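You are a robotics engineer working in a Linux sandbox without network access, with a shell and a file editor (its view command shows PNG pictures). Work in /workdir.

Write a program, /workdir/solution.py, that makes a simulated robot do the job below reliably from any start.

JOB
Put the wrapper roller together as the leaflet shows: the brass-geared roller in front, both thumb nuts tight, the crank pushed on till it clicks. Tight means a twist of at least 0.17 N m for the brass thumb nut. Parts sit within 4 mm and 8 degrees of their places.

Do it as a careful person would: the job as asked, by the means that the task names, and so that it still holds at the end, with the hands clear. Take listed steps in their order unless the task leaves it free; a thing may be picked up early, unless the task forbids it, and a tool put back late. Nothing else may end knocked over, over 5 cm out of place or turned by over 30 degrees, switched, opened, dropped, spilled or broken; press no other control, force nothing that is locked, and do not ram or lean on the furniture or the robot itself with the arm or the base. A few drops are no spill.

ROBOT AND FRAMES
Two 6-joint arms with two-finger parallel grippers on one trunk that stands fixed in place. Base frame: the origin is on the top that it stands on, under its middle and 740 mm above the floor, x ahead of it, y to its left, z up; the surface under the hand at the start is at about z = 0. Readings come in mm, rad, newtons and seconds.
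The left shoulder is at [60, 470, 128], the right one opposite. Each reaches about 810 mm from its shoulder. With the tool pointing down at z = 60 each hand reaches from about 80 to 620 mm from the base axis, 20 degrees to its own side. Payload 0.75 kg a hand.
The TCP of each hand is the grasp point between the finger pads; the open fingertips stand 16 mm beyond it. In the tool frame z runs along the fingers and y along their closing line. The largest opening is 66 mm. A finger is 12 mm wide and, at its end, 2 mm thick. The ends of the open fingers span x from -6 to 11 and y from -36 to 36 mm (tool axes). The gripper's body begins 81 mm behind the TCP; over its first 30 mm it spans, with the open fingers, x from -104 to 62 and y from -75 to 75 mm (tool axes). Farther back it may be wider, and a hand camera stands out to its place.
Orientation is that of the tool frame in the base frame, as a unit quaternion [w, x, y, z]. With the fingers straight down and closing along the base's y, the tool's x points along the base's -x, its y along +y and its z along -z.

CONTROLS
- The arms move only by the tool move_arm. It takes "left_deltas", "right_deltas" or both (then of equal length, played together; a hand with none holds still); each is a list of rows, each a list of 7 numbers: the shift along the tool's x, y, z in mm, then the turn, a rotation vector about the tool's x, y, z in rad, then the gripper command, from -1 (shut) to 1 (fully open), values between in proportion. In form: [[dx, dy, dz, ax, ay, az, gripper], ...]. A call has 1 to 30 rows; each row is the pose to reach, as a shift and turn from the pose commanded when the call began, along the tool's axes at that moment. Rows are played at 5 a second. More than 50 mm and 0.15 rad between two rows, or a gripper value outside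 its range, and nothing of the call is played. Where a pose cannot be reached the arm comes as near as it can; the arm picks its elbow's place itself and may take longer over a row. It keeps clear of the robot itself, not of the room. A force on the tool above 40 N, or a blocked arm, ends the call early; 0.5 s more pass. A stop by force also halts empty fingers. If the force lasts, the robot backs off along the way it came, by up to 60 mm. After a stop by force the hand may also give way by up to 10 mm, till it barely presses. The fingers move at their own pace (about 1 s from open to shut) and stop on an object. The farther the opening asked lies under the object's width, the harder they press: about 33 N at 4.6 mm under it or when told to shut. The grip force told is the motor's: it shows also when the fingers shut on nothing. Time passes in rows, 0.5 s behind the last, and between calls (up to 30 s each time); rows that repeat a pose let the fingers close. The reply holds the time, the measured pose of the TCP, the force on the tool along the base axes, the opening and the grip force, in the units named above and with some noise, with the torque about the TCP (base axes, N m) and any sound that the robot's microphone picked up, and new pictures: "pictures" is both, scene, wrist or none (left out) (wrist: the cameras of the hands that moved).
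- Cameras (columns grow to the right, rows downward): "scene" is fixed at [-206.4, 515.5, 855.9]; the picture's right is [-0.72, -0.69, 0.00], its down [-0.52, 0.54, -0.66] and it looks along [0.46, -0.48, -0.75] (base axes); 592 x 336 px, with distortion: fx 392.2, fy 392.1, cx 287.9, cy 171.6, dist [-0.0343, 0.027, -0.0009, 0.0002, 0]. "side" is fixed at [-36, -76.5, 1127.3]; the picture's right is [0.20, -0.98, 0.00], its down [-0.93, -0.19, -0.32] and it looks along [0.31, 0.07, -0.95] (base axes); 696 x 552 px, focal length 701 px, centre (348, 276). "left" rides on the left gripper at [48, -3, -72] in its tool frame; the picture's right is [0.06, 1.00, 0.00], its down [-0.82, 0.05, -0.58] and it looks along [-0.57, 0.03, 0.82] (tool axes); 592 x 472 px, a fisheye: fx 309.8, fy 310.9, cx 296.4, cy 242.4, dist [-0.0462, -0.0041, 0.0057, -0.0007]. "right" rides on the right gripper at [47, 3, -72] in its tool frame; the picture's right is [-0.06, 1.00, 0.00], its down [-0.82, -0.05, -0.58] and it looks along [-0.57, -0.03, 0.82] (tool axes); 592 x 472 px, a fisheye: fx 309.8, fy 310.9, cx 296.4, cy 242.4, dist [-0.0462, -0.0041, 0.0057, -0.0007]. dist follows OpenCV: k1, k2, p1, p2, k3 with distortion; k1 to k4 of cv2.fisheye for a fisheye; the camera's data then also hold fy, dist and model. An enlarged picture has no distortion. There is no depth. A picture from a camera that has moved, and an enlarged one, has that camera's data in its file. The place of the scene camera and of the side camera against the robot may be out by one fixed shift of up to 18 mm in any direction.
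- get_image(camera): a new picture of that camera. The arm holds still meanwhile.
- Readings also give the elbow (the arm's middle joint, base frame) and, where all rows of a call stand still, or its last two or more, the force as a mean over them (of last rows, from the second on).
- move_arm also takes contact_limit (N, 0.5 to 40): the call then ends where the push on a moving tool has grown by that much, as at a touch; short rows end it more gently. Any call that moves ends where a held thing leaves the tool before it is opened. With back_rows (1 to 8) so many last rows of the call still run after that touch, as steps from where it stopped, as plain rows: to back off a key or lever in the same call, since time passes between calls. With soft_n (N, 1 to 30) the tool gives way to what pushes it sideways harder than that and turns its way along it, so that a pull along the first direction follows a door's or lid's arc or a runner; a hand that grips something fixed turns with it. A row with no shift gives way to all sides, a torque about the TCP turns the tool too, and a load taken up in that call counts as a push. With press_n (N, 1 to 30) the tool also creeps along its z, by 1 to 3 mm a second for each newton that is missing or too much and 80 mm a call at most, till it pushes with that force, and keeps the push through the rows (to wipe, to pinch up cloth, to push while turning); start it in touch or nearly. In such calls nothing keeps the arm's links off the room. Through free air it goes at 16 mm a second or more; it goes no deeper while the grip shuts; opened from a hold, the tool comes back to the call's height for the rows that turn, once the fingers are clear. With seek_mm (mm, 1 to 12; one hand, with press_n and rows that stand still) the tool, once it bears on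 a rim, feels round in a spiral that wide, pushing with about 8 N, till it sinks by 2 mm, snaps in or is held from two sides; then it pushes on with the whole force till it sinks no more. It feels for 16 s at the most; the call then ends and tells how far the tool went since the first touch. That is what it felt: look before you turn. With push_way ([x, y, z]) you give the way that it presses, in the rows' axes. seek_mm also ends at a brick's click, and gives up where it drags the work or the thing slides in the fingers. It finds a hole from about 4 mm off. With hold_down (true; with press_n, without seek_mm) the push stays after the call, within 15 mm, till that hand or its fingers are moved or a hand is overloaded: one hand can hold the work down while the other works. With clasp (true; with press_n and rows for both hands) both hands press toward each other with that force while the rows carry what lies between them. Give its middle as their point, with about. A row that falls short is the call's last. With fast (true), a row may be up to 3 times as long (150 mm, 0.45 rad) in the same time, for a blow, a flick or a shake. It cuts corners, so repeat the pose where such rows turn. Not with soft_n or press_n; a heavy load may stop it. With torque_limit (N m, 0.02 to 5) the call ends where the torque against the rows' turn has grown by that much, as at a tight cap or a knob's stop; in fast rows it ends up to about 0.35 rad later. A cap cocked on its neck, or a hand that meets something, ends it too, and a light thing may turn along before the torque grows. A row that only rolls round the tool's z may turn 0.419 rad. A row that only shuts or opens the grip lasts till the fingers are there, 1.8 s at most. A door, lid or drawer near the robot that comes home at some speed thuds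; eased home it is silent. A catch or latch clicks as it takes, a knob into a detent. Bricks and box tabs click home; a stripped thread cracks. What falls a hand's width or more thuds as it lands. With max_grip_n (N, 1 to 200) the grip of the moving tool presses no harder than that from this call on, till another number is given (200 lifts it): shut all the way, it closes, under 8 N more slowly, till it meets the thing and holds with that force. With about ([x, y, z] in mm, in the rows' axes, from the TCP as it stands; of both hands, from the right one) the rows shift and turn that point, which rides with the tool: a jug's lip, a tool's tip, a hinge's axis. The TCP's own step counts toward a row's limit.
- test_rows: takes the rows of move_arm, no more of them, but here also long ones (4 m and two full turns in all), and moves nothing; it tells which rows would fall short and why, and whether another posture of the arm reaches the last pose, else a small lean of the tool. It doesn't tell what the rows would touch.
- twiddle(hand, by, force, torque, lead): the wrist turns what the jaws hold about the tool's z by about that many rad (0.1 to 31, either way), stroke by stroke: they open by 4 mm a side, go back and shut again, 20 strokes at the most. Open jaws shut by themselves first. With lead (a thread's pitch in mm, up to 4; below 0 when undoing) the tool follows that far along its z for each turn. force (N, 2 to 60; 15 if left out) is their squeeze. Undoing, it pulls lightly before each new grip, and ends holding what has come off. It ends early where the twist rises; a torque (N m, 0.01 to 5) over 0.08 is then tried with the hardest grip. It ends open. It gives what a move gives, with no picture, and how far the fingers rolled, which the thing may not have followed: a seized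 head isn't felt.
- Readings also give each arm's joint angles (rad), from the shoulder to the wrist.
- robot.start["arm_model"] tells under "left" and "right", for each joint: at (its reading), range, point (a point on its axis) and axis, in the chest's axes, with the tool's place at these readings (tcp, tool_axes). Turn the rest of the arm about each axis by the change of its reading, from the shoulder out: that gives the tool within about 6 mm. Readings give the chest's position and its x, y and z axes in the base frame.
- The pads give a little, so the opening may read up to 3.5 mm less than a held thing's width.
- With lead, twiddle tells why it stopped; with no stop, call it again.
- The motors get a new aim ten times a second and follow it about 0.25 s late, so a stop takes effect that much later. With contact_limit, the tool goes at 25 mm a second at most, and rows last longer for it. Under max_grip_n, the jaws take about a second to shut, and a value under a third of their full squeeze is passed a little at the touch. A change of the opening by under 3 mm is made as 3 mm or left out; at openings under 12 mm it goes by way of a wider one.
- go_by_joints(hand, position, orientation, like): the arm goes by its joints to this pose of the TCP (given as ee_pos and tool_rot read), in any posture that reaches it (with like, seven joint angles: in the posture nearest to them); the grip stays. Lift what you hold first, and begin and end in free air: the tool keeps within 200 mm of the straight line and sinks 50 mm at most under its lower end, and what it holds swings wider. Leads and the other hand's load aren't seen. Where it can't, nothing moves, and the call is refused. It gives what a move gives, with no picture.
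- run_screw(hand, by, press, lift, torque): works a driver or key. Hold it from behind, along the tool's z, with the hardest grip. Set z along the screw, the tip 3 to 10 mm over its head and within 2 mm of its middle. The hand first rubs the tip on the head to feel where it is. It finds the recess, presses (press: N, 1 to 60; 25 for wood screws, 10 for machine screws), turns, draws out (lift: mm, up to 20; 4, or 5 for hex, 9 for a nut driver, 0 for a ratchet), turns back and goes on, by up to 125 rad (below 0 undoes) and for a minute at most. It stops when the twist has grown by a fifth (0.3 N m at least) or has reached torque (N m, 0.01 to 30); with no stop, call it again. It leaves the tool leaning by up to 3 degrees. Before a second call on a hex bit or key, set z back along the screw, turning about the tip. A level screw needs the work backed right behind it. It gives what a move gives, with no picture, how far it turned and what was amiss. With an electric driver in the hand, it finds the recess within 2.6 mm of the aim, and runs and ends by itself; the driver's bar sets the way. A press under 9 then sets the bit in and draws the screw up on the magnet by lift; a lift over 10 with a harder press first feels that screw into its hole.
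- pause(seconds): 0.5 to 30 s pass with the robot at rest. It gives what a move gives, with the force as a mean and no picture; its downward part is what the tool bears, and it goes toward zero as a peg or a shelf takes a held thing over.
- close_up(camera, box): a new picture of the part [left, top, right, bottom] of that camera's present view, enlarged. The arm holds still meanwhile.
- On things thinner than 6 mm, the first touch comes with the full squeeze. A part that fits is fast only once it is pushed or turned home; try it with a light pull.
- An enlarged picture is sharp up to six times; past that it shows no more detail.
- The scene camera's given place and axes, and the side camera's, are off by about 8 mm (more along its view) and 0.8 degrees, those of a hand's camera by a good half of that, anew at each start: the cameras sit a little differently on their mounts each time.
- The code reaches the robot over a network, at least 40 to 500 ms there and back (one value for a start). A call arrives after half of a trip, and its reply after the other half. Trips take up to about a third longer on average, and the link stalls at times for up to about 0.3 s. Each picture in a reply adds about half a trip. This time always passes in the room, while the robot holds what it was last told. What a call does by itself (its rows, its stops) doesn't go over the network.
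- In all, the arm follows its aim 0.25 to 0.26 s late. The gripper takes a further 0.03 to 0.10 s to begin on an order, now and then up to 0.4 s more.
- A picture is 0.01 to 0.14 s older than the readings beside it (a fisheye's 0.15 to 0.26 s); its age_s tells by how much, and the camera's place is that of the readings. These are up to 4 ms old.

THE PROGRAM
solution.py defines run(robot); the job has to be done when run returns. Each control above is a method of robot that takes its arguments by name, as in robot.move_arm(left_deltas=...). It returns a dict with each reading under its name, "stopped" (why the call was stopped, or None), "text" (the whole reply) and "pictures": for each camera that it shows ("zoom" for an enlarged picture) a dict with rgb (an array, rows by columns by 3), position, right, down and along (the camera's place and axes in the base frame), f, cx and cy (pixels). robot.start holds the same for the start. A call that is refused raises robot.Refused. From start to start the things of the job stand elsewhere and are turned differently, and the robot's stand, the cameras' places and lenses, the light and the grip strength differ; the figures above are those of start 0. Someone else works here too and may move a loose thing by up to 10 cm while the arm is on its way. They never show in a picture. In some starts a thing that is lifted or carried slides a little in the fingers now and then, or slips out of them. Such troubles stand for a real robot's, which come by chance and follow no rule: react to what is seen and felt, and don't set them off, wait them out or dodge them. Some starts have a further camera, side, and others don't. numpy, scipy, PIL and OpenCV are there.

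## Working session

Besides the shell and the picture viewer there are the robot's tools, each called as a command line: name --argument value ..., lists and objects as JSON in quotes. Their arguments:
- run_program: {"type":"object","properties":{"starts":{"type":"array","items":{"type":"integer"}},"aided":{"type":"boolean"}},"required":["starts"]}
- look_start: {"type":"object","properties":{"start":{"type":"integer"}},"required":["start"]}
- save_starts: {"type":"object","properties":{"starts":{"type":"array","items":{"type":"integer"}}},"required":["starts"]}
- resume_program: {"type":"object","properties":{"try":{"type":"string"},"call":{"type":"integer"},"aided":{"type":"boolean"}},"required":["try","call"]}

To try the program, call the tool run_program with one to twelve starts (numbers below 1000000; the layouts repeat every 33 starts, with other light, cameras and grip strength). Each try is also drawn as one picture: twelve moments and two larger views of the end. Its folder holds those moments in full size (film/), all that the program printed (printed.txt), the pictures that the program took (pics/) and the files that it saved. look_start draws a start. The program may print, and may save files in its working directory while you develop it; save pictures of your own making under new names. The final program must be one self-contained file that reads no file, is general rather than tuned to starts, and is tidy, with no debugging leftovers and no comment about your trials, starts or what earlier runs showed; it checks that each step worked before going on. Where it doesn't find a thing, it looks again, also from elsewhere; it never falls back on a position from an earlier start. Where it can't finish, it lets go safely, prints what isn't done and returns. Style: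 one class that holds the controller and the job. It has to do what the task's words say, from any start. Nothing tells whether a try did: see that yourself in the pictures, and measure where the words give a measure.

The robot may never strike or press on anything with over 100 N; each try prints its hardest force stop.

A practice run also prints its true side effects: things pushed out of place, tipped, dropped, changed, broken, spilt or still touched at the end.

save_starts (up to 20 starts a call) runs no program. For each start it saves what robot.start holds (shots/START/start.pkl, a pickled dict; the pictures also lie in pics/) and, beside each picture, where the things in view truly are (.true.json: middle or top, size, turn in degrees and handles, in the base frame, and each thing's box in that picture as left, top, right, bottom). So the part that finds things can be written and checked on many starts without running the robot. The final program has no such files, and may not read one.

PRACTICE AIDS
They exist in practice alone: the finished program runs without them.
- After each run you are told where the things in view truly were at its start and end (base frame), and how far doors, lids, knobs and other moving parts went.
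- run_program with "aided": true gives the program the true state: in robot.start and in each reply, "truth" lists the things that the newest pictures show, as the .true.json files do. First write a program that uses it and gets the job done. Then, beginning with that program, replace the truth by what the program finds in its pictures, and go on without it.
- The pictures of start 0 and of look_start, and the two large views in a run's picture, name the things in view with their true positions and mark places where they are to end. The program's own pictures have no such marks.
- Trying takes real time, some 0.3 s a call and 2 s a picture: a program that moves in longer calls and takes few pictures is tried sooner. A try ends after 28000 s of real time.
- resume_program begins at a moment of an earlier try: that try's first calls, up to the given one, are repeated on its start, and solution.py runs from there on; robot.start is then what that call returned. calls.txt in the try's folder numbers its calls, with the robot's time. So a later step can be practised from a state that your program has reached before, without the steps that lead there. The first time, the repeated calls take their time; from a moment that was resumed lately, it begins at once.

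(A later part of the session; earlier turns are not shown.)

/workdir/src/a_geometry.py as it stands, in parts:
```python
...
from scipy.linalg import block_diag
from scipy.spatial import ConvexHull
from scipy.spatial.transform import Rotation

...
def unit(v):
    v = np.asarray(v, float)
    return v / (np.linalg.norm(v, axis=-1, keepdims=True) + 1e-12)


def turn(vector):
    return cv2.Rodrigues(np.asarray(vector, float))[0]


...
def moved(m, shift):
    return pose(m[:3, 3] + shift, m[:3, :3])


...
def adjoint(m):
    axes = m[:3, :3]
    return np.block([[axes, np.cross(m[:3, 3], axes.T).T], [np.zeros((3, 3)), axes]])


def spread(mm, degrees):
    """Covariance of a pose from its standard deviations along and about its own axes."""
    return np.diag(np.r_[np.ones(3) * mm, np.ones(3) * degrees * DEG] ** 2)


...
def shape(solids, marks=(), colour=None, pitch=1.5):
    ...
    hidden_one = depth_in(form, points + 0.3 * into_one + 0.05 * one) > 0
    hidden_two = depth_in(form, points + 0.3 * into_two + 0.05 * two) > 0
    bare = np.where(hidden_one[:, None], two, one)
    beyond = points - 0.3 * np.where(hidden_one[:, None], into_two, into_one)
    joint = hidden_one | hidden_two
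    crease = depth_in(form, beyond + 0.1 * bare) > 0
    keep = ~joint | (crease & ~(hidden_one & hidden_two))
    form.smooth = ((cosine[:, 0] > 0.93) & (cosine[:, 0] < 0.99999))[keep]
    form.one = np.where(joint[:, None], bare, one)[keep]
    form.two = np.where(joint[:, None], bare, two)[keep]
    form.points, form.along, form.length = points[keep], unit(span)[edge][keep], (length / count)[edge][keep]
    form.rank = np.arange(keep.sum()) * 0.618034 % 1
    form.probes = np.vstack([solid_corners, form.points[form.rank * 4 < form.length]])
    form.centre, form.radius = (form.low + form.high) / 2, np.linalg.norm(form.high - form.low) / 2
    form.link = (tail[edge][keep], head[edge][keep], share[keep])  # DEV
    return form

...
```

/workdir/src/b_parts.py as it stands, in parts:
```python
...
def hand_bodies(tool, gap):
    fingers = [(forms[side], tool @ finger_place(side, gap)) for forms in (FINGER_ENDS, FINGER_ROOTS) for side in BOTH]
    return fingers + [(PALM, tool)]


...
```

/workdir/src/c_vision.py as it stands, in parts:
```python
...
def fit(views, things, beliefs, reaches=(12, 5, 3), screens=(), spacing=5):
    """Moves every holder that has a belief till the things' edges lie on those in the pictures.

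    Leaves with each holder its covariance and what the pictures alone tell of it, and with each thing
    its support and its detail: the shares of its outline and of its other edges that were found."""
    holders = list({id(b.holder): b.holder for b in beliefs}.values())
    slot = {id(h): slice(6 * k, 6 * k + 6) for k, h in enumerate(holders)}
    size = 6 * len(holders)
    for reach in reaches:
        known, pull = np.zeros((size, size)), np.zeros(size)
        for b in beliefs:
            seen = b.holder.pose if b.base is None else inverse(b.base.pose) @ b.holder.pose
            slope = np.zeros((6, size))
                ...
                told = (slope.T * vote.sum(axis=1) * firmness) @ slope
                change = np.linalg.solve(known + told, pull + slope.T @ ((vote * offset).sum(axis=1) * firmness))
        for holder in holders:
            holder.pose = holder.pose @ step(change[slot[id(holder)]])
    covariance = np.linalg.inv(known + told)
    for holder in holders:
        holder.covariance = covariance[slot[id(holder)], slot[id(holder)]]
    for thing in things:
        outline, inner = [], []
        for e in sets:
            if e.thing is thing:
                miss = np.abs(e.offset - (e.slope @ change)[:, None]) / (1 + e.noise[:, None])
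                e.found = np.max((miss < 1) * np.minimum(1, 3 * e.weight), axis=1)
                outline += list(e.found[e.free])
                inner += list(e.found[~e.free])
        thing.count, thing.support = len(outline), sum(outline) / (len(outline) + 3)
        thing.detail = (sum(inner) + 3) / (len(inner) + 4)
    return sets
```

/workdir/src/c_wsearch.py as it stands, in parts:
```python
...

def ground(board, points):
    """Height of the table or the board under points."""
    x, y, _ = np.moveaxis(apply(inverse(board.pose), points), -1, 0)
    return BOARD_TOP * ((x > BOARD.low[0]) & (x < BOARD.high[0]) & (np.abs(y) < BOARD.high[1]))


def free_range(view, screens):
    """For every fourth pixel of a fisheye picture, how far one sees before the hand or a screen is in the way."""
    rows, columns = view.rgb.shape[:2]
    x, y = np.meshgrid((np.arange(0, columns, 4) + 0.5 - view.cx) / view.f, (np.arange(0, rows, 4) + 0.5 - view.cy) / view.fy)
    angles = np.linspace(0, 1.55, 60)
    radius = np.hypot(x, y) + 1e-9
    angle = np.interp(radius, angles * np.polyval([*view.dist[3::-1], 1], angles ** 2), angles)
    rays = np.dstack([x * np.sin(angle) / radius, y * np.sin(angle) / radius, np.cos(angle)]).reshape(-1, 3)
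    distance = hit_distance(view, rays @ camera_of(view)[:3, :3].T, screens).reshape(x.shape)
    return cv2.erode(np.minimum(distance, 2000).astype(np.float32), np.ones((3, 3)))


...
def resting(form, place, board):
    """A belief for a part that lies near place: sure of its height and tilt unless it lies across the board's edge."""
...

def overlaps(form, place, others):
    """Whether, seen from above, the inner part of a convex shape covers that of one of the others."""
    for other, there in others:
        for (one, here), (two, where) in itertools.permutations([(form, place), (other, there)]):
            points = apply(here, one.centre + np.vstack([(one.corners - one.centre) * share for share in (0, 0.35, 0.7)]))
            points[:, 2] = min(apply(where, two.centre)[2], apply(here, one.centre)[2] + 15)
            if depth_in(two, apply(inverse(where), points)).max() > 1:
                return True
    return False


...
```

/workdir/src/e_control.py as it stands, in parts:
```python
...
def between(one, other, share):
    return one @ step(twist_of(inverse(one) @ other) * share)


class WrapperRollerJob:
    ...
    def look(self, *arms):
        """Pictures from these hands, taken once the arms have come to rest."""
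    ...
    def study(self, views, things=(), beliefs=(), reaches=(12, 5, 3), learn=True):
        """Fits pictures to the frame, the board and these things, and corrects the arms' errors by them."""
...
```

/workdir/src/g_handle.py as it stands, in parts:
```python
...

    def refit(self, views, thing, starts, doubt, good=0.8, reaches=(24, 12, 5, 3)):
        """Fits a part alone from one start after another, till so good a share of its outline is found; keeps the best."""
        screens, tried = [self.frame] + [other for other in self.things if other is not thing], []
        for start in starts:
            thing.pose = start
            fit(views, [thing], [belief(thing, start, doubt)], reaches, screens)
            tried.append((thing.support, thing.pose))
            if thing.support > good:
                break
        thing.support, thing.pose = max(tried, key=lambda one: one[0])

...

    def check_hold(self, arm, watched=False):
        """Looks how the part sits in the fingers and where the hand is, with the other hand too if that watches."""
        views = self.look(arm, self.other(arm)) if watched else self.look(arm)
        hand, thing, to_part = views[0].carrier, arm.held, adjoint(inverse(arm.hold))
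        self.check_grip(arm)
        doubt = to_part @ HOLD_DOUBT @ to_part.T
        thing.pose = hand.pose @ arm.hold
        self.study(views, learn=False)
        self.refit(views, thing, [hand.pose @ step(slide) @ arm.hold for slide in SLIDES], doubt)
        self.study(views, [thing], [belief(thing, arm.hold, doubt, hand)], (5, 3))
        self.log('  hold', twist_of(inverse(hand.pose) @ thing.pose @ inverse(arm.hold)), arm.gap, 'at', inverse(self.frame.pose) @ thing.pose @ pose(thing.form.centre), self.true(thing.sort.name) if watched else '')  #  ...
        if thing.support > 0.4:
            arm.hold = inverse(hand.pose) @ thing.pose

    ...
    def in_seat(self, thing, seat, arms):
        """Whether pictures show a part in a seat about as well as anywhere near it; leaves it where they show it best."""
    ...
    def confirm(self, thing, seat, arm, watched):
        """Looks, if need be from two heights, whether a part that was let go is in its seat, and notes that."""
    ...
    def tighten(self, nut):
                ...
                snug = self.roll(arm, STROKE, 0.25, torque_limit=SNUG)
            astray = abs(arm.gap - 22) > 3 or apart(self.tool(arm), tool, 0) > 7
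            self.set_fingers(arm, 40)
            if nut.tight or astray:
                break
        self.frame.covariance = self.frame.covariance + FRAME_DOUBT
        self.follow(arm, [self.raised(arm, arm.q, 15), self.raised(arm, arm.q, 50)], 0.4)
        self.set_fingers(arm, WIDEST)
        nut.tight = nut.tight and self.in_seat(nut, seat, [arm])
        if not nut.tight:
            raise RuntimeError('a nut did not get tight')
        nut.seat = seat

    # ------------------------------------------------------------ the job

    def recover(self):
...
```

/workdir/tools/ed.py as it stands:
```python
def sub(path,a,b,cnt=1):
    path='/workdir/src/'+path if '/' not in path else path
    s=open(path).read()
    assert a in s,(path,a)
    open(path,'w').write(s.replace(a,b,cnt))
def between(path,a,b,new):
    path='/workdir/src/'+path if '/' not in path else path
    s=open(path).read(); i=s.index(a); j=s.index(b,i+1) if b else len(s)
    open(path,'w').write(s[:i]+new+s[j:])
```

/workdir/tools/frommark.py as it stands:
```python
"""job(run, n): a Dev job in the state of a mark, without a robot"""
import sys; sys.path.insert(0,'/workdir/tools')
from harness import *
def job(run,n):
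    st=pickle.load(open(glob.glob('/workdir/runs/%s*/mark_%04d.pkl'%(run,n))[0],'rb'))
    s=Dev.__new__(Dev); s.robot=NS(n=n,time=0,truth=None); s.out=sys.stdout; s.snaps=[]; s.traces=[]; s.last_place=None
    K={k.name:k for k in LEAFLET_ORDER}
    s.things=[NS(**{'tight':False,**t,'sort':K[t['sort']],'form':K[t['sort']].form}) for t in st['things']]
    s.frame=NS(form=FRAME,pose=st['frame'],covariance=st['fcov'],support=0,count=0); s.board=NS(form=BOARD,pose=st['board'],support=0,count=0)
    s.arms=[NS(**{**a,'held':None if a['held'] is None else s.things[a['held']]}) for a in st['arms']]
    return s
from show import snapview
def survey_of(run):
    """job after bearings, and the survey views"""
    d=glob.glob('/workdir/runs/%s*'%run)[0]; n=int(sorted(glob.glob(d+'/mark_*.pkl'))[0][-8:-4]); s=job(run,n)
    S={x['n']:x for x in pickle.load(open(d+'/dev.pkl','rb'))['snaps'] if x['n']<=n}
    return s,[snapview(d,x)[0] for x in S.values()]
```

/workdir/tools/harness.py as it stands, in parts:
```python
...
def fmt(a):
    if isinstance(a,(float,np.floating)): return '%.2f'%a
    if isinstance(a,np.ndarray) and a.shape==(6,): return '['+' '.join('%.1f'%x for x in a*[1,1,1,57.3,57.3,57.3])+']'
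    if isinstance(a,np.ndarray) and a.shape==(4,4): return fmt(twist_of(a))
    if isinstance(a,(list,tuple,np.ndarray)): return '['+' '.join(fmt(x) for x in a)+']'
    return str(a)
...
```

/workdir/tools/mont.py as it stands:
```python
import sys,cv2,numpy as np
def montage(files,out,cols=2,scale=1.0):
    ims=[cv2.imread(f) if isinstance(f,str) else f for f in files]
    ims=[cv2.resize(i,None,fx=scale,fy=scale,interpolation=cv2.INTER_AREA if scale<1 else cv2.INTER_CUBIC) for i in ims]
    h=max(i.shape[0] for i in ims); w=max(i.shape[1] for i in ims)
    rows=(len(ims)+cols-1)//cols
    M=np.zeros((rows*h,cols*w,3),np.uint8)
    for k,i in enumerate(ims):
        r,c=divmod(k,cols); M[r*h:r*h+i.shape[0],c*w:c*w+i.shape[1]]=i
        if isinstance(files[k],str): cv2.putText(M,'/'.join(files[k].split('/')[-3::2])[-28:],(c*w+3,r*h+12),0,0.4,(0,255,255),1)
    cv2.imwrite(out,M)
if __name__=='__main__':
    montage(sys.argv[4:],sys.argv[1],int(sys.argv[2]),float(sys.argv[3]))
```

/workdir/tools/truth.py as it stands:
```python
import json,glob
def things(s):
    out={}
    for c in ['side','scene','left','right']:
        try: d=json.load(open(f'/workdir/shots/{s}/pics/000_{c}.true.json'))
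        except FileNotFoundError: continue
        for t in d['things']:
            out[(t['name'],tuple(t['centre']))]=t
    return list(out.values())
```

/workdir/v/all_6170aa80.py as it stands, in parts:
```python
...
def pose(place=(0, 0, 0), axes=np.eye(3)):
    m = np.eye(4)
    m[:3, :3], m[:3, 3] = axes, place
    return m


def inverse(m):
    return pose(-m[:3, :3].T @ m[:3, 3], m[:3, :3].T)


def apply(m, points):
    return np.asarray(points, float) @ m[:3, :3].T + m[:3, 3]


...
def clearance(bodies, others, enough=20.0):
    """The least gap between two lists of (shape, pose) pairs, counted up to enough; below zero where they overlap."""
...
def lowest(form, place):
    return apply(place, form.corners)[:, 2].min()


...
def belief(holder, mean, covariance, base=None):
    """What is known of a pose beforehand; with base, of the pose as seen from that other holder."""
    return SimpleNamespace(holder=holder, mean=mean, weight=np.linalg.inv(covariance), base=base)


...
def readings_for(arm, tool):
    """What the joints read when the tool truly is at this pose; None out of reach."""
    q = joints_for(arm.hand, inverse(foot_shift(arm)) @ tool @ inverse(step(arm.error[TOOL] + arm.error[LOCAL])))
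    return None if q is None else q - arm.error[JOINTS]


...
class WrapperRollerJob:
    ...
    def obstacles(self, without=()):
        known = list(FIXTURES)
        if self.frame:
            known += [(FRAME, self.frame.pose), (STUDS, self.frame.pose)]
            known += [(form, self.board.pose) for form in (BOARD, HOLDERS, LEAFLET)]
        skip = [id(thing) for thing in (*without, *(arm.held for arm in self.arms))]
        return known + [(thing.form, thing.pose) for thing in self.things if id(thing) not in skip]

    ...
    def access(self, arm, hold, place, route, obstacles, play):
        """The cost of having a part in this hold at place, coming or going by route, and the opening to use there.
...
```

View /workdir/v/m.png

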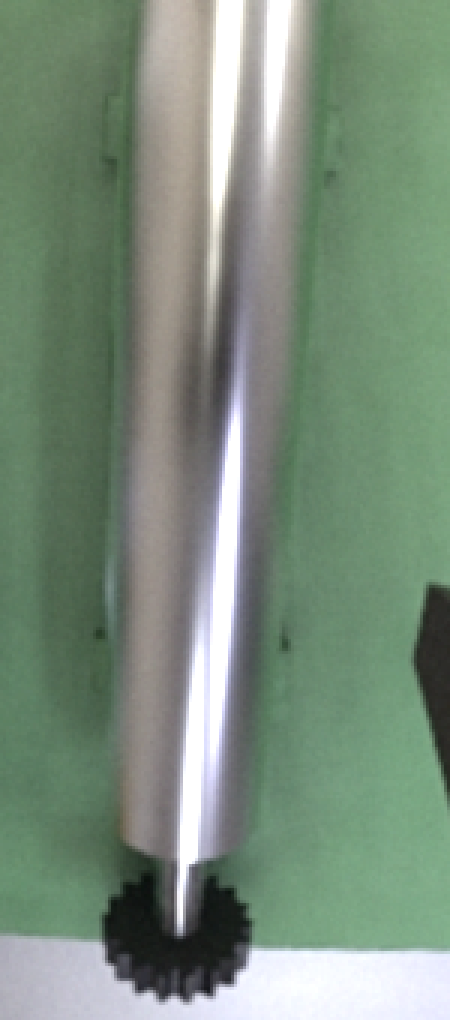

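```bash
cd /workdir && python3 - <<'E'
import sys; sys.path.insert(0,'tools')
from ed import *
sub('a_geometry.py',"""    form.one = np.where(joint""","""    form.worth = np.where(form.smooth & (length[edge] > 100)[keep], 0.25, 1)
    form.one = np.where(joint""")
sub('c_vision.py',"""                outline += list(e.found[e.free])
                inner += list(e.found[~e.free])
        thing.count, thing.support = len(outline), sum(outline) / (len(outline) + 3)
""","""                outline += list(e.found[e.free])
                worth += list(thing.form.worth[e.index[e.free]])
                inner += list(e.found[~e.free])
        thing.count, thing.support = len(outline), np.dot(outline, worth) / (sum(worth) + 3)
""")
sub('c_vision.py',"outline, inner = [], []","outline, worth, inner = [], [], []")
sub('c_vision.py',"""    its support and its detail: the shares of its outline and of its other edges that were found.""","""    its support and its detail: the shares of its outline and of its other edges that were found. The long flanks of
    a roller mirror their surroundings and count for little.""")
sub('g_handle.py',"""        nut.tight = nut.tight and self.in_seat(nut, seat, [arm])
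        if not nut.tight:
            raise RuntimeError('a nut did not get tight')
        nut.seat = seat
""","""        if not nut.tight:
            raise RuntimeError('a nut did not get tight')
        nut.tight = False
        self.confirm(nut, seat, arm, False)
        nut.tight = True
""")
E
W=200 tools/lg 028_start0 150 240 | grep -v "  step" | head -40; grep "candidate bar" runs/028_start0/log.txt | awk '$8>0.3'| head -12
```

```text
 155  269   short 2.06 T[38, -1, 105] yaw -90 tilt 0 T[143, -355, 4] yaw 87 tilt 90 frame [415.0, 14.0] -90
 162  277   study r161 [0.1 0.2 0.3 0.1 -0.1 -0.1] l162 [-0.0 -0.0 0.0 -0.0 -0.0 -0.0] f:0.94/331 b:0.95/165
 162  277   left at bar free 0.87 [37.6 -2.1 104.9 0.0 0.5 -0.2] seat 0.78 184 [37.9 -2.2 104.8 -0.0 -0.1 -0.0] T[38, -2, 105] yaw -90 tilt 0 T[143, -355, 4] yaw 87 tilt 90 frame [415.0, 14.0] -90
 162  277   study r161 [0.2 0.2 0.3 0.1 -0.1 -0.1] l162 [0.0 -0.0 0.0 -0.0 -0.0 0.0] f:0.94/331 b:0.95/165 bar:0.79/184
 162  277 TROUBLE no hand can take the bar
 170  313   study r167 [-0.3 0.5 -0.1 -0.0 -0.2 -0.3] f:0.82/14 b:0.91/112
 170  313   study r170 [-0.4 0.5 -0.8 -0.1 0.1 0.1] f:0.00/0 b:0.85/108
 170  313 TROUBLE no hand can take the bar
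 176  341   study r173 [-0.2 0.2 -0.1 0.1 -0.3 -0.3] f:0.81/13 b:0.94/113
 176  341   study r176 [-0.2 -0.0 -0.6 -0.0 0.1 0.1] f:0.00/0 b:0.87/110
 176  341 TROUBLE no hand can take the bar
 182  370   study r179 [-0.1 0.3 -0.0 0.0 -0.2 -0.3] f:0.81/13 b:0.96/113
 182  370   study r182 [-0.1 -0.1 -0.5 0.0 0.1 0.1] f:0.00/0 b:0.86/108
 182  370 TROUBLE no hand can take the bar
 188  398   study r185 [-0.0 0.3 0.0 -0.0 -0.1 -0.2] f:0.81/13 b:0.94/113
 188  398   study r188 [-0.1 -0.1 -0.4 -0.0 0.0 0.1] f:0.00/0 b:0.89/110
 188  398 TROUBLE no hand can take the bar
 194  427   study r191 [0.0 0.3 -0.0 -0.0 -0.1 -0.2] f:0.81/13 b:0.94/113
 194  427   study r194 [-0.0 -0.2 -0.3 0.0 0.0 0.1] f:0.00/0 b:0.87/111
 194  427 TROUBLE no hand can take the bar
 200  455   study r197 [-0.0 0.2 -0.0 0.0 -0.1 -0.2] f:0.81/13 b:0.95/111
 200  455   study r200 [-0.1 0.0 -0.4 -0.0 0.1 0.1] f:0.00/0 b:0.88/109
 200  455 PLAN bar [559.1 -346.7 14.9 4.5 78.6 8.5] right 2.87 open 54 to [373.8 6.9 105.0 180.0 1.9 0.0] 0 44
 203  460   study r203 [0.2 0.0 0.6 0.1 0.2 -0.0] f:0.60/22 b:0.86/41
 203  460   study r203 [0.2 -0.2 0.3 0.1 0.2 -0.1] f:0.60/22 b:0.81/34 bar:0.84/125
 203  460   seen [-1.2 1.2 0.9 1.2 3.6 3.1]
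 207  466   at grasp [1.0 -2.6 -2.4 0.3 0.3 -0.2]
 208  468   shut [1.8 -1.2 0.8 0.1 0.2 -0.1] 0.00
 209  469 TROUBLE the fingers did not shut on the bar
 209  469 PLAN bar [559.7 -345.7 16.4 7.4 82.2 10.5] right 2.12 open 54 to [373.3 8.0 105.0 180.0 2.2 0.0] 0 44
 212  472   study r212 [-0.1 0.2 0.2 -0.1 0.0 -0.0] f:0.77/55 b:0.86/43
 212  472   study r212 [0.3 0.0 0.0 -0.1 0.0 -0.1] f:0.77/55 b:0.80/27 bar:0.71/132
 212  472   seen [-3.5 16.9 0.9 0.9 5.0 7.0]
 212  472 PLAN bar [559.3 -329.9 23.3 12.8 86.9 16.0] right 1.88 open 54 to [372.8 7.1 105.0 180.0 2.1 0.0] 0 44
 216  482   study r216 [-0.4 0.6 -0.3 -0.1 -0.1 -0.1] f:0.00/0 b:0.86/24
 216  482   study r216 [-0.1 -0.5 -0.8 0.0 -0.1 -0.0] f:0.00/0 b:0.90/26 bar:0.87/132
 216  482   seen [-4.2 -3.0 0.9 3.4 9.3 -12.7]
 216  482 PLAN bar [560.2 -334.0 26.4 4.5 97.2 4.5] right 1.88 open 54 to [372.8 7.1 105.0 0.0 0.0 1.3] 0 44
 220  491   study r220 [0.2 0.1 0.3 -0.2 0.2 -0.1] f:0.70/43 b:0.76/36
 220  491   study r220 [0.2 -0.3 0.4 -0.2 0.2 -0.1] f:0.70/43 b:0.85/50 bar:0.85/119
  29   43   candidate bar 0.84 0.90 0.99 376 0.83 [519.7 -281.0 22.5 0.2 -2.3 1.3]
  29   43   candidate bar 0.71 0.81 0.79 278 0.66 [563.9 -345.5 3.7 1.4 91.8 -1.1]
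  29   43   candidate bar 0.69 0.69 0.94 362 0.61 [518.3 -218.1 22.5 -0.1 -2.3 1.2]
  29   43   candidate bar 0.69 0.71 0.71 282 0.57 [563.5 -336.6 4.9 -124.0 0.4 128.4]
  29   43   candidate bar 0.67 0.21 0.88 195 0.32 [260.2 586.3 15.1 -0.6 0.4 91.2]
  29   43   candidate bar 0.64 0.56 0.77 373 0.46 [530.5 -281.8 14.1 -0.7 58.1 0.9]
  29   43   candidate bar 0.63 0.53 0.81 352 0.46 [531.5 -306.5 14.6 -0.2 54.3 1.6]
 170  313   candidate bar 0.93 0.68 0.99 278 0.72 [564.1 -344.2 4.3 1.1 91.2 -0.9]
 170  313   candidate bar 0.63 0.53 0.86 267 0.48 [548.5 -316.1 11.0 -8.8 -15.4 0.3]
 170  313   candidate bar 0.63 0.47 0.84 277 0.44 [548.3 -331.9 13.8 -9.2 -15.1 0.3]
 170  313   candidate bar 0.60 0.51 0.63 251 0.41 [549.0 -275.5 4.0 -0.3 -15.6 1.2]
 170  313   candidate bar 0.60 0.58 0.67 251 0.46 [547.4 -250.1 7.5 3.8 -15.4 1.8]
```

```bash
cd /workdir && python3 - <<'E'
import sys; sys.path.insert(0,'tools')
from lib import *
ims=[cv2.imread('runs/028_start0/look%04d.png'%n) for n in (197,200,203)]
montage(ims,'v/m2.png',3,1)
E
SC=1 COLS=3 python3 tools/show.py 028_start0 197 200 203; python3 -c "
import cv2,numpy as np
cv2.imwrite('/workdir/v/m.png',np.vstack([cv2.imread('/workdir/v/m2.png'),cv2.imread('/workdir/v/m.png')]))"; grep "candidate bar" runs/028_start0/log.txt | awk '$1==200'; ls runs/028_start0/mark*
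```

```text
 200  455   candidate bar 0.94 0.72 0.95 283 0.74 [559.1 -346.7 14.9 4.5 78.6 8.5]
 200  455   candidate bar 0.63 0.50 0.12 279 0.29 [545.7 -348.7 27.6 26.3 -10.7 4.6]
 200  455   candidate bar 0.63 0.52 0.63 260 0.42 [549.9 -310.2 4.2 0.7 -15.4 1.7]
 200  455   candidate bar 0.61 0.57 0.66 255 0.45 [549.1 -267.8 3.0 1.3 -15.7 1.5]
 200  455   candidate bar 0.47 0.46 0.04 179 0.21 [715.7 -330.7 14.8 -0.1 -0.1 0.8]
runs/028_start0/mark_0029.pkl
runs/028_start0/mark_0037.pkl
runs/028_start0/mark_0047.pkl
runs/028_start0/mark_0072.pkl
runs/028_start0/mark_0080.pkl
runs/028_start0/mark_0117.pkl
runs/028_start0/mark_0128.pkl
runs/028_start0/mark_0162.pkl
runs/028_start0/mark_0170.pkl
runs/028_start0/mark_0176.pkl
runs/028_start0/mark_0182.pkl
runs/028_start0/mark_0188.pkl
runs/028_start0/mark_0194.pkl
runs/028_start0/mark_0209.pkl
runs/028_start0/mark_0212.pkl
runs/028_start0/mark_0216.pkl
runs/028_start0/mark_0220.pkl
runs/028_start0/mark_0224.pkl
runs/028_start0/mark_0232.pkl
```

View /workdir/v/m.png

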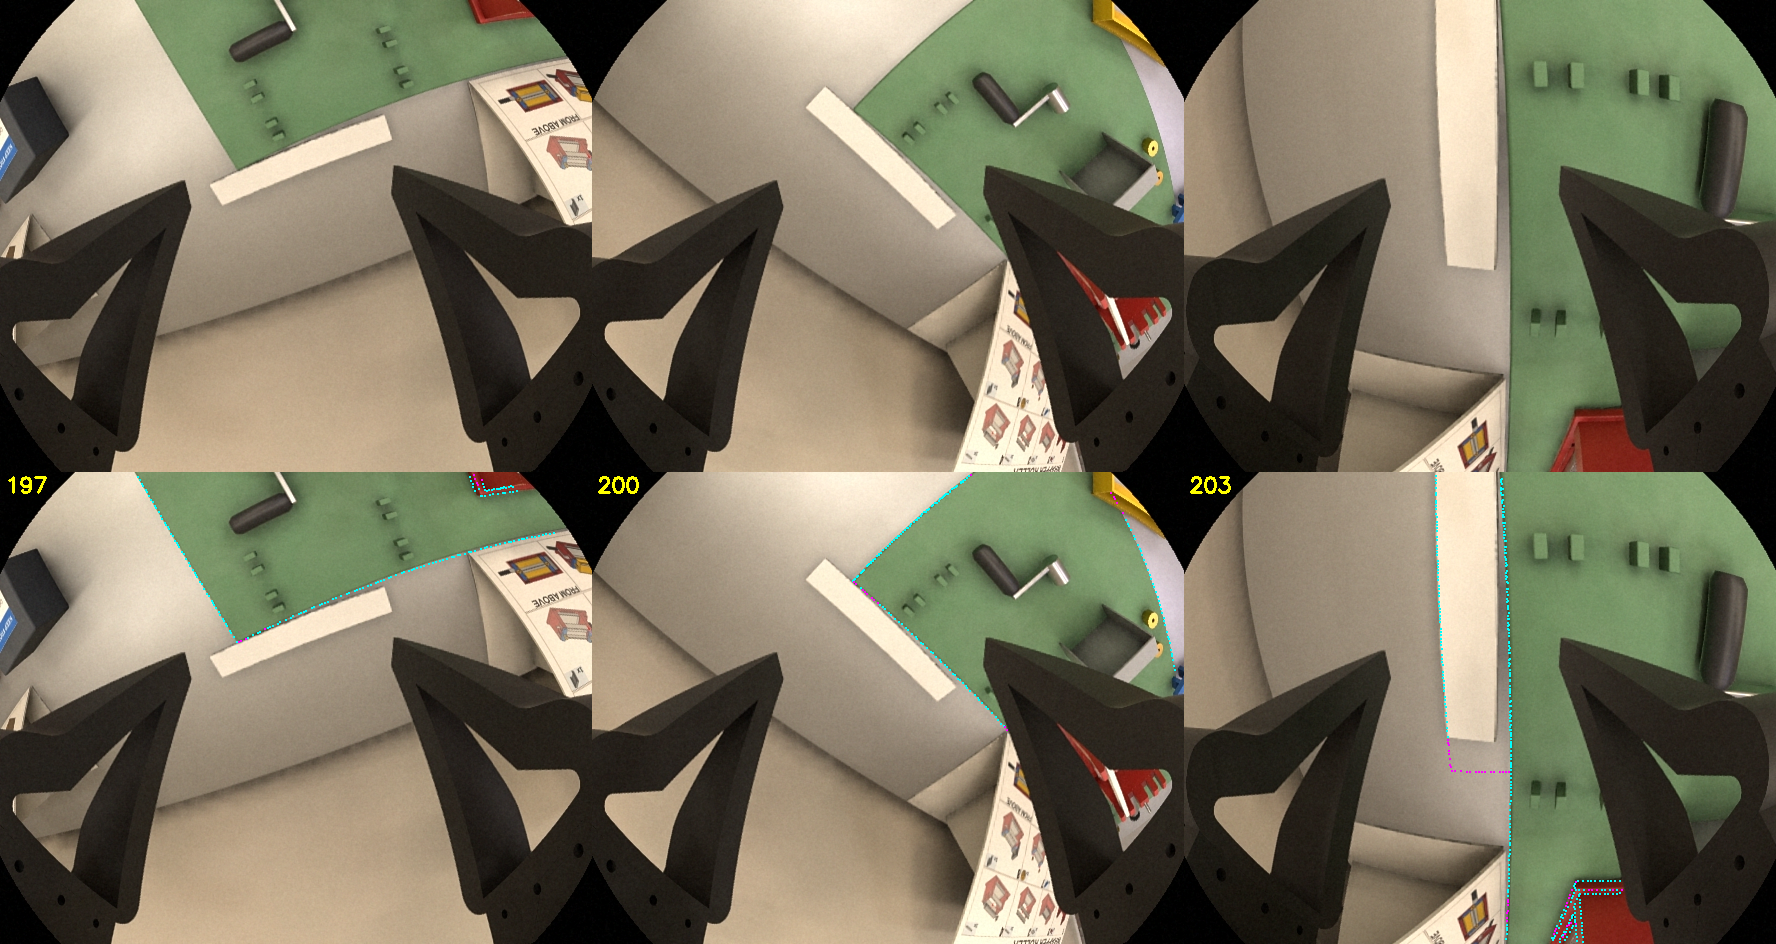

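```bash
cd /workdir && cat > /tmp/p.py <<'E'
import sys; sys.path.insert(0,'/workdir/tools')
from frommark import *
j=job('028_start0',162)
b=[t for t in j.things if t.sort is BAR and t.seat is None][0]
print(fmt(b.pose),fmt(j.board.pose), apply(inverse(j.board.pose),apply(b.pose,BAR.form.corners)).round(1).tolist())
ob=j.obstacles([b]); arm=j.arms[1]
for h in BAR.holds:
    T=b.pose@h.tool
    if T[2,2]>-0.5: continue
    q=readings_for(arm,T)
    if q is None: continue
    c=j.access(arm,h,b.pose,[LIFT*Z],ob,(24,16,10))
    print(fmt(apply(h.tool,(PAD_X,0,16))),'%.2f'%h.cost,c,[round(clearance(hand_bodies(T,g),ob,5),1) for g in (54,40,36)],round(min(lowest(*bd) for bd in hand_bodies(T,40)),1))
E
python3 /tmp/p.py | sort -u | head -50
```

```text
Traceback (most recent call last):
  File "/tmp/p.py", line 4, in <module>
    b=[t for t in j.things if t.sort is BAR and t.seat is None][0]
      ~~~~~~~~~~~~~~~~~~~~~~~~~~~~~~~~~~~~~~~~~~~~~~~~~~~~~~~~~^^^
IndexError: list index out of range
```

```bash
cd /workdir && sed -i 's/028_start0.,162/028_start0'"'"',128/; s/^b=.*/b=[t for t in j.things if t.sort is BAR and t.pose[2,3]<10][0]; j.arms[1].held=None/' /tmp/p.py && python3 /tmp/p.py | sort -u | head -50
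```

```text
[-0.00 -0.00 0.00] 1.75 (inf, None) [np.float64(-3.7), np.float64(-3.1), np.float64(-2.6)] 0.4
[-0.00 -25.00 -0.00] 2.38 (inf, None) [np.float64(-3.8), np.float64(-4.0), np.float64(-2.7)] 0.4
[-0.00 -25.00 -0.00] 2.38 (inf, None) [np.float64(-3.8), np.float64(-4.0), np.float64(-2.8)] 0.3
[-0.00 -25.00 -0.00] 2.38 (inf, None) [np.float64(-4.0), np.float64(-3.8), np.float64(-3.4)] 0.5
[-0.00 -25.00 -0.00] 2.38 (inf, None) [np.float64(-4.0), np.float64(-3.8), np.float64(-3.9)] 0.4
[-0.00 -25.00 0.00] 2.38 (inf, None) [np.float64(-3.8), np.float64(-4.0), np.float64(-2.7)] 0.4
[-0.00 -25.00 0.00] 2.38 (inf, None) [np.float64(-3.8), np.float64(-4.0), np.float64(-2.8)] 0.3
[-0.00 -25.00 0.00] 2.38 (inf, None) [np.float64(-4.0), np.float64(-3.8), np.float64(-3.4)] 0.5
[-0.00 -25.00 0.00] 2.38 (inf, None) [np.float64(-4.0), np.float64(-3.8), np.float64(-3.9)] 0.4
[-0.00 -55.00 -0.00] 3.12 (inf, None) [np.float64(-3.5), np.float64(-3.7), np.float64(-3.7)] 0.3
[-0.00 -55.00 -0.00] 3.12 (inf, None) [np.float64(-3.9), np.float64(-3.9), np.float64(-3.7)] 0.2
[-0.00 -55.00 -0.00] 3.12 (inf, None) [np.float64(-3.9), np.float64(-3.9), np.float64(-3.7)] 0.3
[-0.00 -55.00 -0.00] 3.12 (inf, None) [np.float64(-4.0), np.float64(-3.9), np.float64(-4.0)] 0.4
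[-0.00 -55.00 0.00] 3.12 (inf, None) [np.float64(-3.5), np.float64(-3.7), np.float64(-3.7)] 0.3
[-0.00 -55.00 0.00] 3.12 (inf, None) [np.float64(-3.9), np.float64(-3.9), np.float64(-3.7)] 0.2
[-0.00 -55.00 0.00] 3.12 (inf, None) [np.float64(-3.9), np.float64(-3.9), np.float64(-3.7)] 0.3
[-0.00 -55.00 0.00] 3.12 (inf, None) [np.float64(-4.0), np.float64(-3.9), np.float64(-4.0)] 0.4
[-0.00 -90.00 -0.00] 4.00 (inf, None) [5, 5, 5] 0.1
[-0.00 -90.00 -0.00] 4.00 (inf, None) [5, 5, 5] 0.2
[-0.00 -90.00 -0.00] 4.00 (inf, None) [np.float64(3.5), np.float64(3.3), np.float64(3.2)] 0.2
[-0.00 -90.00 -0.00] 4.00 (inf, None) [np.float64(3.5), np.float64(3.5), np.float64(3.5)] 0.3
[-0.00 -90.00 0.00] 4.00 (inf, None) [5, 5, 5] 0.1
[-0.00 -90.00 0.00] 4.00 (inf, None) [5, 5, 5] 0.2
[-0.00 -90.00 0.00] 4.00 (inf, None) [np.float64(3.5), np.float64(3.3), np.float64(3.2)] 0.2
[-0.00 -90.00 0.00] 4.00 (inf, None) [np.float64(3.5), np.float64(3.5), np.float64(3.5)] 0.3
[-0.00 0.00 -0.00] 1.75 (inf, None) [np.float64(-3.7), np.float64(-3.1), np.float64(-2.6)] 0.4
[-0.00 0.00 -0.00] 1.75 (inf, None) [np.float64(-3.9), np.float64(-3.7), np.float64(-2.2)] 0.5
[-0.00 0.00 -0.00] 1.75 (inf, None) [np.float64(-3.9), np.float64(-3.8), np.float64(-2.9)] 0.5
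[-0.00 0.00 0.00] 1.75 (inf, None) [np.float64(-3.7), np.float64(-3.1), np.float64(-2.6)] 0.4
[-0.00 0.00 0.00] 1.75 (inf, None) [np.float64(-3.9), np.float64(-3.7), np.float64(-2.2)] 0.5
[-0.00 0.00 0.00] 1.75 (inf, None) [np.float64(-3.9), np.float64(-3.8), np.float64(-2.9)] 0.5
[-0.00 25.00 -0.00] 2.38 (inf, None) [np.float64(-3.7), np.float64(-2.5), np.float64(-1.6)] 0.5
[-0.00 25.00 -0.00] 2.38 (inf, None) [np.float64(-3.7), np.float64(-2.9), np.float64(-2.3)] 0.5
[-0.00 25.00 -0.00] 2.38 (inf, None) [np.float64(-3.8), np.float64(-3.0), np.float64(-1.7)] 0.6
[-0.00 25.00 -0.00] 2.38 (inf, None) [np.float64(-3.8), np.float64(-3.7), np.float64(-1.7)] 0.6
[-0.00 25.00 0.00] 2.38 (inf, None) [np.float64(-3.7), np.float64(-2.5), np.float64(-1.6)] 0.5
[-0.00 25.00 0.00] 2.38 (inf, None) [np.float64(-3.7), np.float64(-2.9), np.float64(-2.3)] 0.5
[-0.00 25.00 0.00] 2.38 (inf, None) [np.float64(-3.8), np.float64(-3.0), np.float64(-1.7)] 0.6
[-0.00 25.00 0.00] 2.38 (inf, None) [np.float64(-3.8), np.float64(-3.7), np.float64(-1.7)] 0.6
[-0.00 55.00 -0.00] 3.12 (inf, None) [np.float64(-3.6), np.float64(-2.1), np.float64(-0.9)] 0.6
[-0.00 55.00 -0.00] 3.12 (inf, None) [np.float64(-3.6), np.float64(-2.4), np.float64(-1.5)] 0.6
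[-0.00 55.00 -0.00] 3.12 (inf, None) [np.float64(-3.7), np.float64(-1.6), np.float64(-0.9)] 0.7
[-0.00 55.00 -0.00] 3.12 (inf, None) [np.float64(-3.7), np.float64(-2.3), np.float64(-1.5)] 0.7
[-0.00 55.00 0.00] 3.12 (inf, None) [np.float64(-3.6), np.float64(-2.1), np.float64(-0.9)] 0.6
[-0.00 55.00 0.00] 3.12 (inf, None) [np.float64(-3.6), np.float64(-2.4), np.float64(-1.5)] 0.6
[-0.00 55.00 0.00] 3.12 (inf, None) [np.float64(-3.7), np.float64(-1.6), np.float64(-0.9)] 0.7
[-0.00 55.00 0.00] 3.12 (inf, None) [np.float64(-3.7), np.float64(-2.3), np.float64(-1.5)] 0.7
[-0.00 90.00 -0.00] 4.00 (inf, None) [np.float64(-3.5), np.float64(-1.2), np.float64(-0.3)] 0.7
[-0.00 90.00 -0.00] 4.00 (inf, None) [np.float64(-3.6), np.float64(-1.1), np.float64(-0.4)] 0.8
[-0.00 90.00 0.00] 4.00 (inf, None) [np.float64(-3.5), np.float64(-1.2), np.float64(-0.3)] 0.7
```

```bash
cd /workdir && grep -n "resting(" src/*.py tools/*.py; cat tools/searchtest.py; cat tools/lib.py | head -40
```

```text
src/c_wsearch.py:111:def resting(form, place, board):
src/e_control.py:363:                thing.pose, doubt = resting(thing.form, thing.pose, self.board)
src/g_handle.py:20:            mean, doubt = resting(thing.form, before, self.board)
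import sys; sys.path.insert(0,'/workdir/tools')
from frommark import *
import truth as TR
for run in sys.argv[1:]:
    s,views=survey_of(run); s.out=open('/tmp/cand.txt','w'); s.things=[]; t0=time.process_time()
    s.take_stock(views,TABLE); T=TR.things(int(run.split('start')[1])%33); fo=np.array([t for t in T if 'frame' in t['name']][0]['centre'])-(0,14,77)
    out=[]
    for th in s.things:
        c=apply(inverse(s.frame.pose)@th.pose,th.form.centre)+fo
        d=min(np.linalg.norm(c-t['centre']) for t in T if th.sort.name.split()[0] in t['name'].split())
        out.append('%s %.0f m%.2f'%(th.sort.name[:4],d,th.merit)+(' yaw%.0f'%np.degrees(twist_of(th.pose)[5]) if th.sort is GUARD else '')+(' FLIP' if th.sort is NUT and th.pose[2,2]<.9 else ''))
    print(run,len(s.things),'%.0fs'%(time.process_time()-t0),', '.join(out))
"""loads the source pieces into one namespace"""
import glob,pickle,sys,os,time
_src=''.join(open(_f).read() for _f in sorted(glob.glob('/workdir/src/*.py')))
_name='/workdir/v/all_%x.py'%(hash(len(_src))^__import__('zlib').crc32(_src.encode()))
if not os.path.exists(_name): open(_name,'w').write(_src)
exec(compile(_src,_name,'exec'))
sys.path.insert(0,'/workdir/tools')
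from mont import montage
NS=SimpleNamespace
np.set_printoptions(precision=2,suppress=True,linewidth=200)
def q2R(q): return Rotation.from_quat([q[1],q[2],q[3],q[0]]).as_matrix()
def draw(view,things,scale=1,sets=None,screens=()):
    im=cv2.resize(view.rgb[...,::-1].copy(),None,fx=scale,fy=scale,interpolation=cv2.INTER_CUBIC)
    for t in things:
        e=visible_edges(view,t,[o for o in (*things,*screens) if o is not t],4/scale)
        if not len(e.index): continue
        find_edges(e,3); ok=np.max((np.abs(e.offset)<1+np.hypot(.5,.25*view.f/e.distance)[:,None])*e.weight,axis=1)>.15
        for p,o in zip(pixels(view,e.rays@camera_of(view)[:3,:3]),ok):
            x,y=np.round((p+.5)*scale-.5).astype(int); im[y:y+1+(scale<1.5)*0+1,x:x+2]=(255,255,0) if o else (255,0,255)
    return im
def load(run): return pickle.load(open(glob.glob(f'/workdir/runs/{run}*/log.pkl')[0],'rb'))
```

```bash
cd /workdir && python3 - <<'E'
import sys; sys.path.insert(0,'tools')
from ed import *
sub('a_geometry.py',"from scipy.spatial import ConvexHull\n","from scipy.optimize import linprog\nfrom scipy.spatial import ConvexHull\n")
between('c_wsearch.py','def ground(','def free_range','''def ground(board, points, margin=0):
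    """Height of the table or the board under points, as if the board were larger by margin."""
    inside = apply(inverse(board.pose), points)[..., :2]
    return BOARD_TOP * np.all((inside > BOARD.low[:2] - margin) & (inside < BOARD.high[:2] + margin), axis=-1)


''')
between('c_wsearch.py','def resting(','def overlaps','''def resting(sort, place, board):
    """The one or two ways in which a part comes to rest near place, the more level first, and their covariance."""
    centre = apply(place, sort.form.centre)
    ups = np.array([(rest @ flip)[2, :3] for rest in sort.rests for flip in sort.alike]) @ place[:3, :3].T
    up, found = ups[ups[:, 2].argmax()], {}
    for margin in (-3, 3):
        axes = turn(unit(np.cross(up, Z)) * np.arccos(min(up[2], 1))) @ place[:3, :3]
        for _ in range(3):
            points = (sort.form.probes - sort.form.centre) @ axes.T
            height, a, b = linprog(X, -np.c_[np.ones(len(points)), points[:, :2]],
                                   points[:, 2] - ground(board, points + centre, margin),
                                   bounds=[(0, None), (-0.15, 0.15), (-0.15, 0.15)]).x
            axes = turn((b, -a, 0)) @ axes
        found[round(height)] = pose((*centre[:2], height), axes) @ pose(-sort.form.centre)
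    to_part = adjoint(inverse(place) @ pose(centre))
    return list(found.values()), to_part @ spread((4, 4, 0.8), (1.2, 1.2, 6)) @ to_part.T


''')
sub('e_control.py',"""                thing.pose, doubt = resting(thing.form, thing.pose, self.board)
                fit(views, [thing], [belief(thing, thing.pose, doubt)], reaches, screens, 3)
""","""                self.refit(views, thing, *resting(sort, thing.pose, self.board), reaches=reaches, spacing=3)
""")
between('g_handle.py','    def refit(','    def check_hold','''    def refit(self, views, thing, starts, doubt, good=0.8, reaches=(24, 12, 5, 3), spacing=5):
        """Fits a part alone from one start after another, till so good a share of its outline is found; keeps the best."""
        screens, tried = [self.frame] + [other for other in self.things if other is not thing], []
        for start in starts:
            thing.pose = start
            fit(views, [thing], [belief(thing, start, doubt)], reaches, screens, spacing)
            tried.append((thing.support, thing.detail, thing.count, thing.pose))
            if thing.support > good:
                break
        thing.support, thing.detail, thing.count, thing.pose = max(tried, key=lambda one: one[0])

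    def inspect(self, thing, arms):
        """Looks at a part that isn't in a hand; False if it isn't about where it was thought to be."""
        views, before = self.look(*arms), thing.pose
        self.study(views, learn=False)
        lying = lowest(thing.form, before) < BOARD_TOP + 4
        means, doubt = resting(thing.sort, before, self.board) if lying else ([before], spread(3, 4))
        self.refit(views, thing, [moved(mean, 6 * way) for way in (0 * X, X, -X, Y, -Y) for mean in means], doubt)
        if lying:
            self.refit(views, thing, *resting(thing.sort, thing.pose, self.board), reaches=(5, 3))
        self.study(views, [thing], [belief(thing, thing.pose, doubt)], (5, 3))
        if thing.support < 0.5:
            thing.pose = before
        return thing.support >= 0.5

''')
E
python3 tools/searchtest.py 024_start3 024_start12 023_start5 028_start0 028_start1 028_start2 028_start9
```

```text
024_start3 12 12s hopp 1 m0.71, bloc 1 m0.79, bloc 1 m0.75, driv 1 m0.50, idle 1 m0.52, nut 1 m0.68, nut 1 m0.61, cran 2 m0.56, pan 1 m0.66, guar 1 m0.81 yaw0, bar 1 m0.90, bar 1 m0.84
024_start12 11 13s hopp 1 m0.70, bloc 1 m0.78, bloc 1 m0.71, driv 1 m0.46, idle 1 m0.50, nut 1 m0.63, nut 1 m0.49, pan 2 m0.75, guar 1 m0.85 yaw0, bar 1 m0.91, bar 0 m0.90
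023_start5 12 12s hopp 3 m0.63, bloc 2 m0.79, bloc 2 m0.69, driv 2 m0.47, idle 2 m0.46, nut 2 m0.68, nut 1 m0.66, cran 1 m0.46, pan 2 m0.76, guar 1 m0.82 yaw0, bar 3 m0.91, bar 2 m0.91
028_start0 12 13s hopp 2 m0.67, bloc 1 m0.78, bloc 1 m0.69, driv 0 m0.44, idle 1 m0.49, nut 0 m0.68, nut 1 m0.67, cran 1 m0.40, pan 4 m0.66, guar 1 m0.85 yaw1, bar 1 m0.83, bar 1 m0.66
028_start1 12 12s hopp 1 m0.69, bloc 1 m0.81, bloc 1 m0.73, driv 1 m0.47, idle 1 m0.50, nut 1 m0.71, nut 0 m0.64, cran 1 m0.62, pan 2 m0.71, guar 1 m0.82 yaw0, bar 2 m0.90, bar 0 m0.89
028_start2 12 12s hopp 1 m0.74, bloc 1 m0.75, bloc 1 m0.72, driv 1 m0.41, idle 2 m0.51, nut 1 m0.67, nut 1 m0.60, cran 1 m0.58, pan 1 m0.74, guar 1 m0.84 yaw0, bar 1 m0.90, bar 1 m0.82
028_start9 12 12s hopp 1 m0.62, bloc 1 m0.75, bloc 0 m0.71, driv 1 m0.50, idle 1 m0.52, nut 1 m0.66, nut 1 m0.62, cran 2 m0.50, pan 1 m0.66, guar 1 m0.84 yaw-0, bar 1 m0.89, bar 1 m0.75
```

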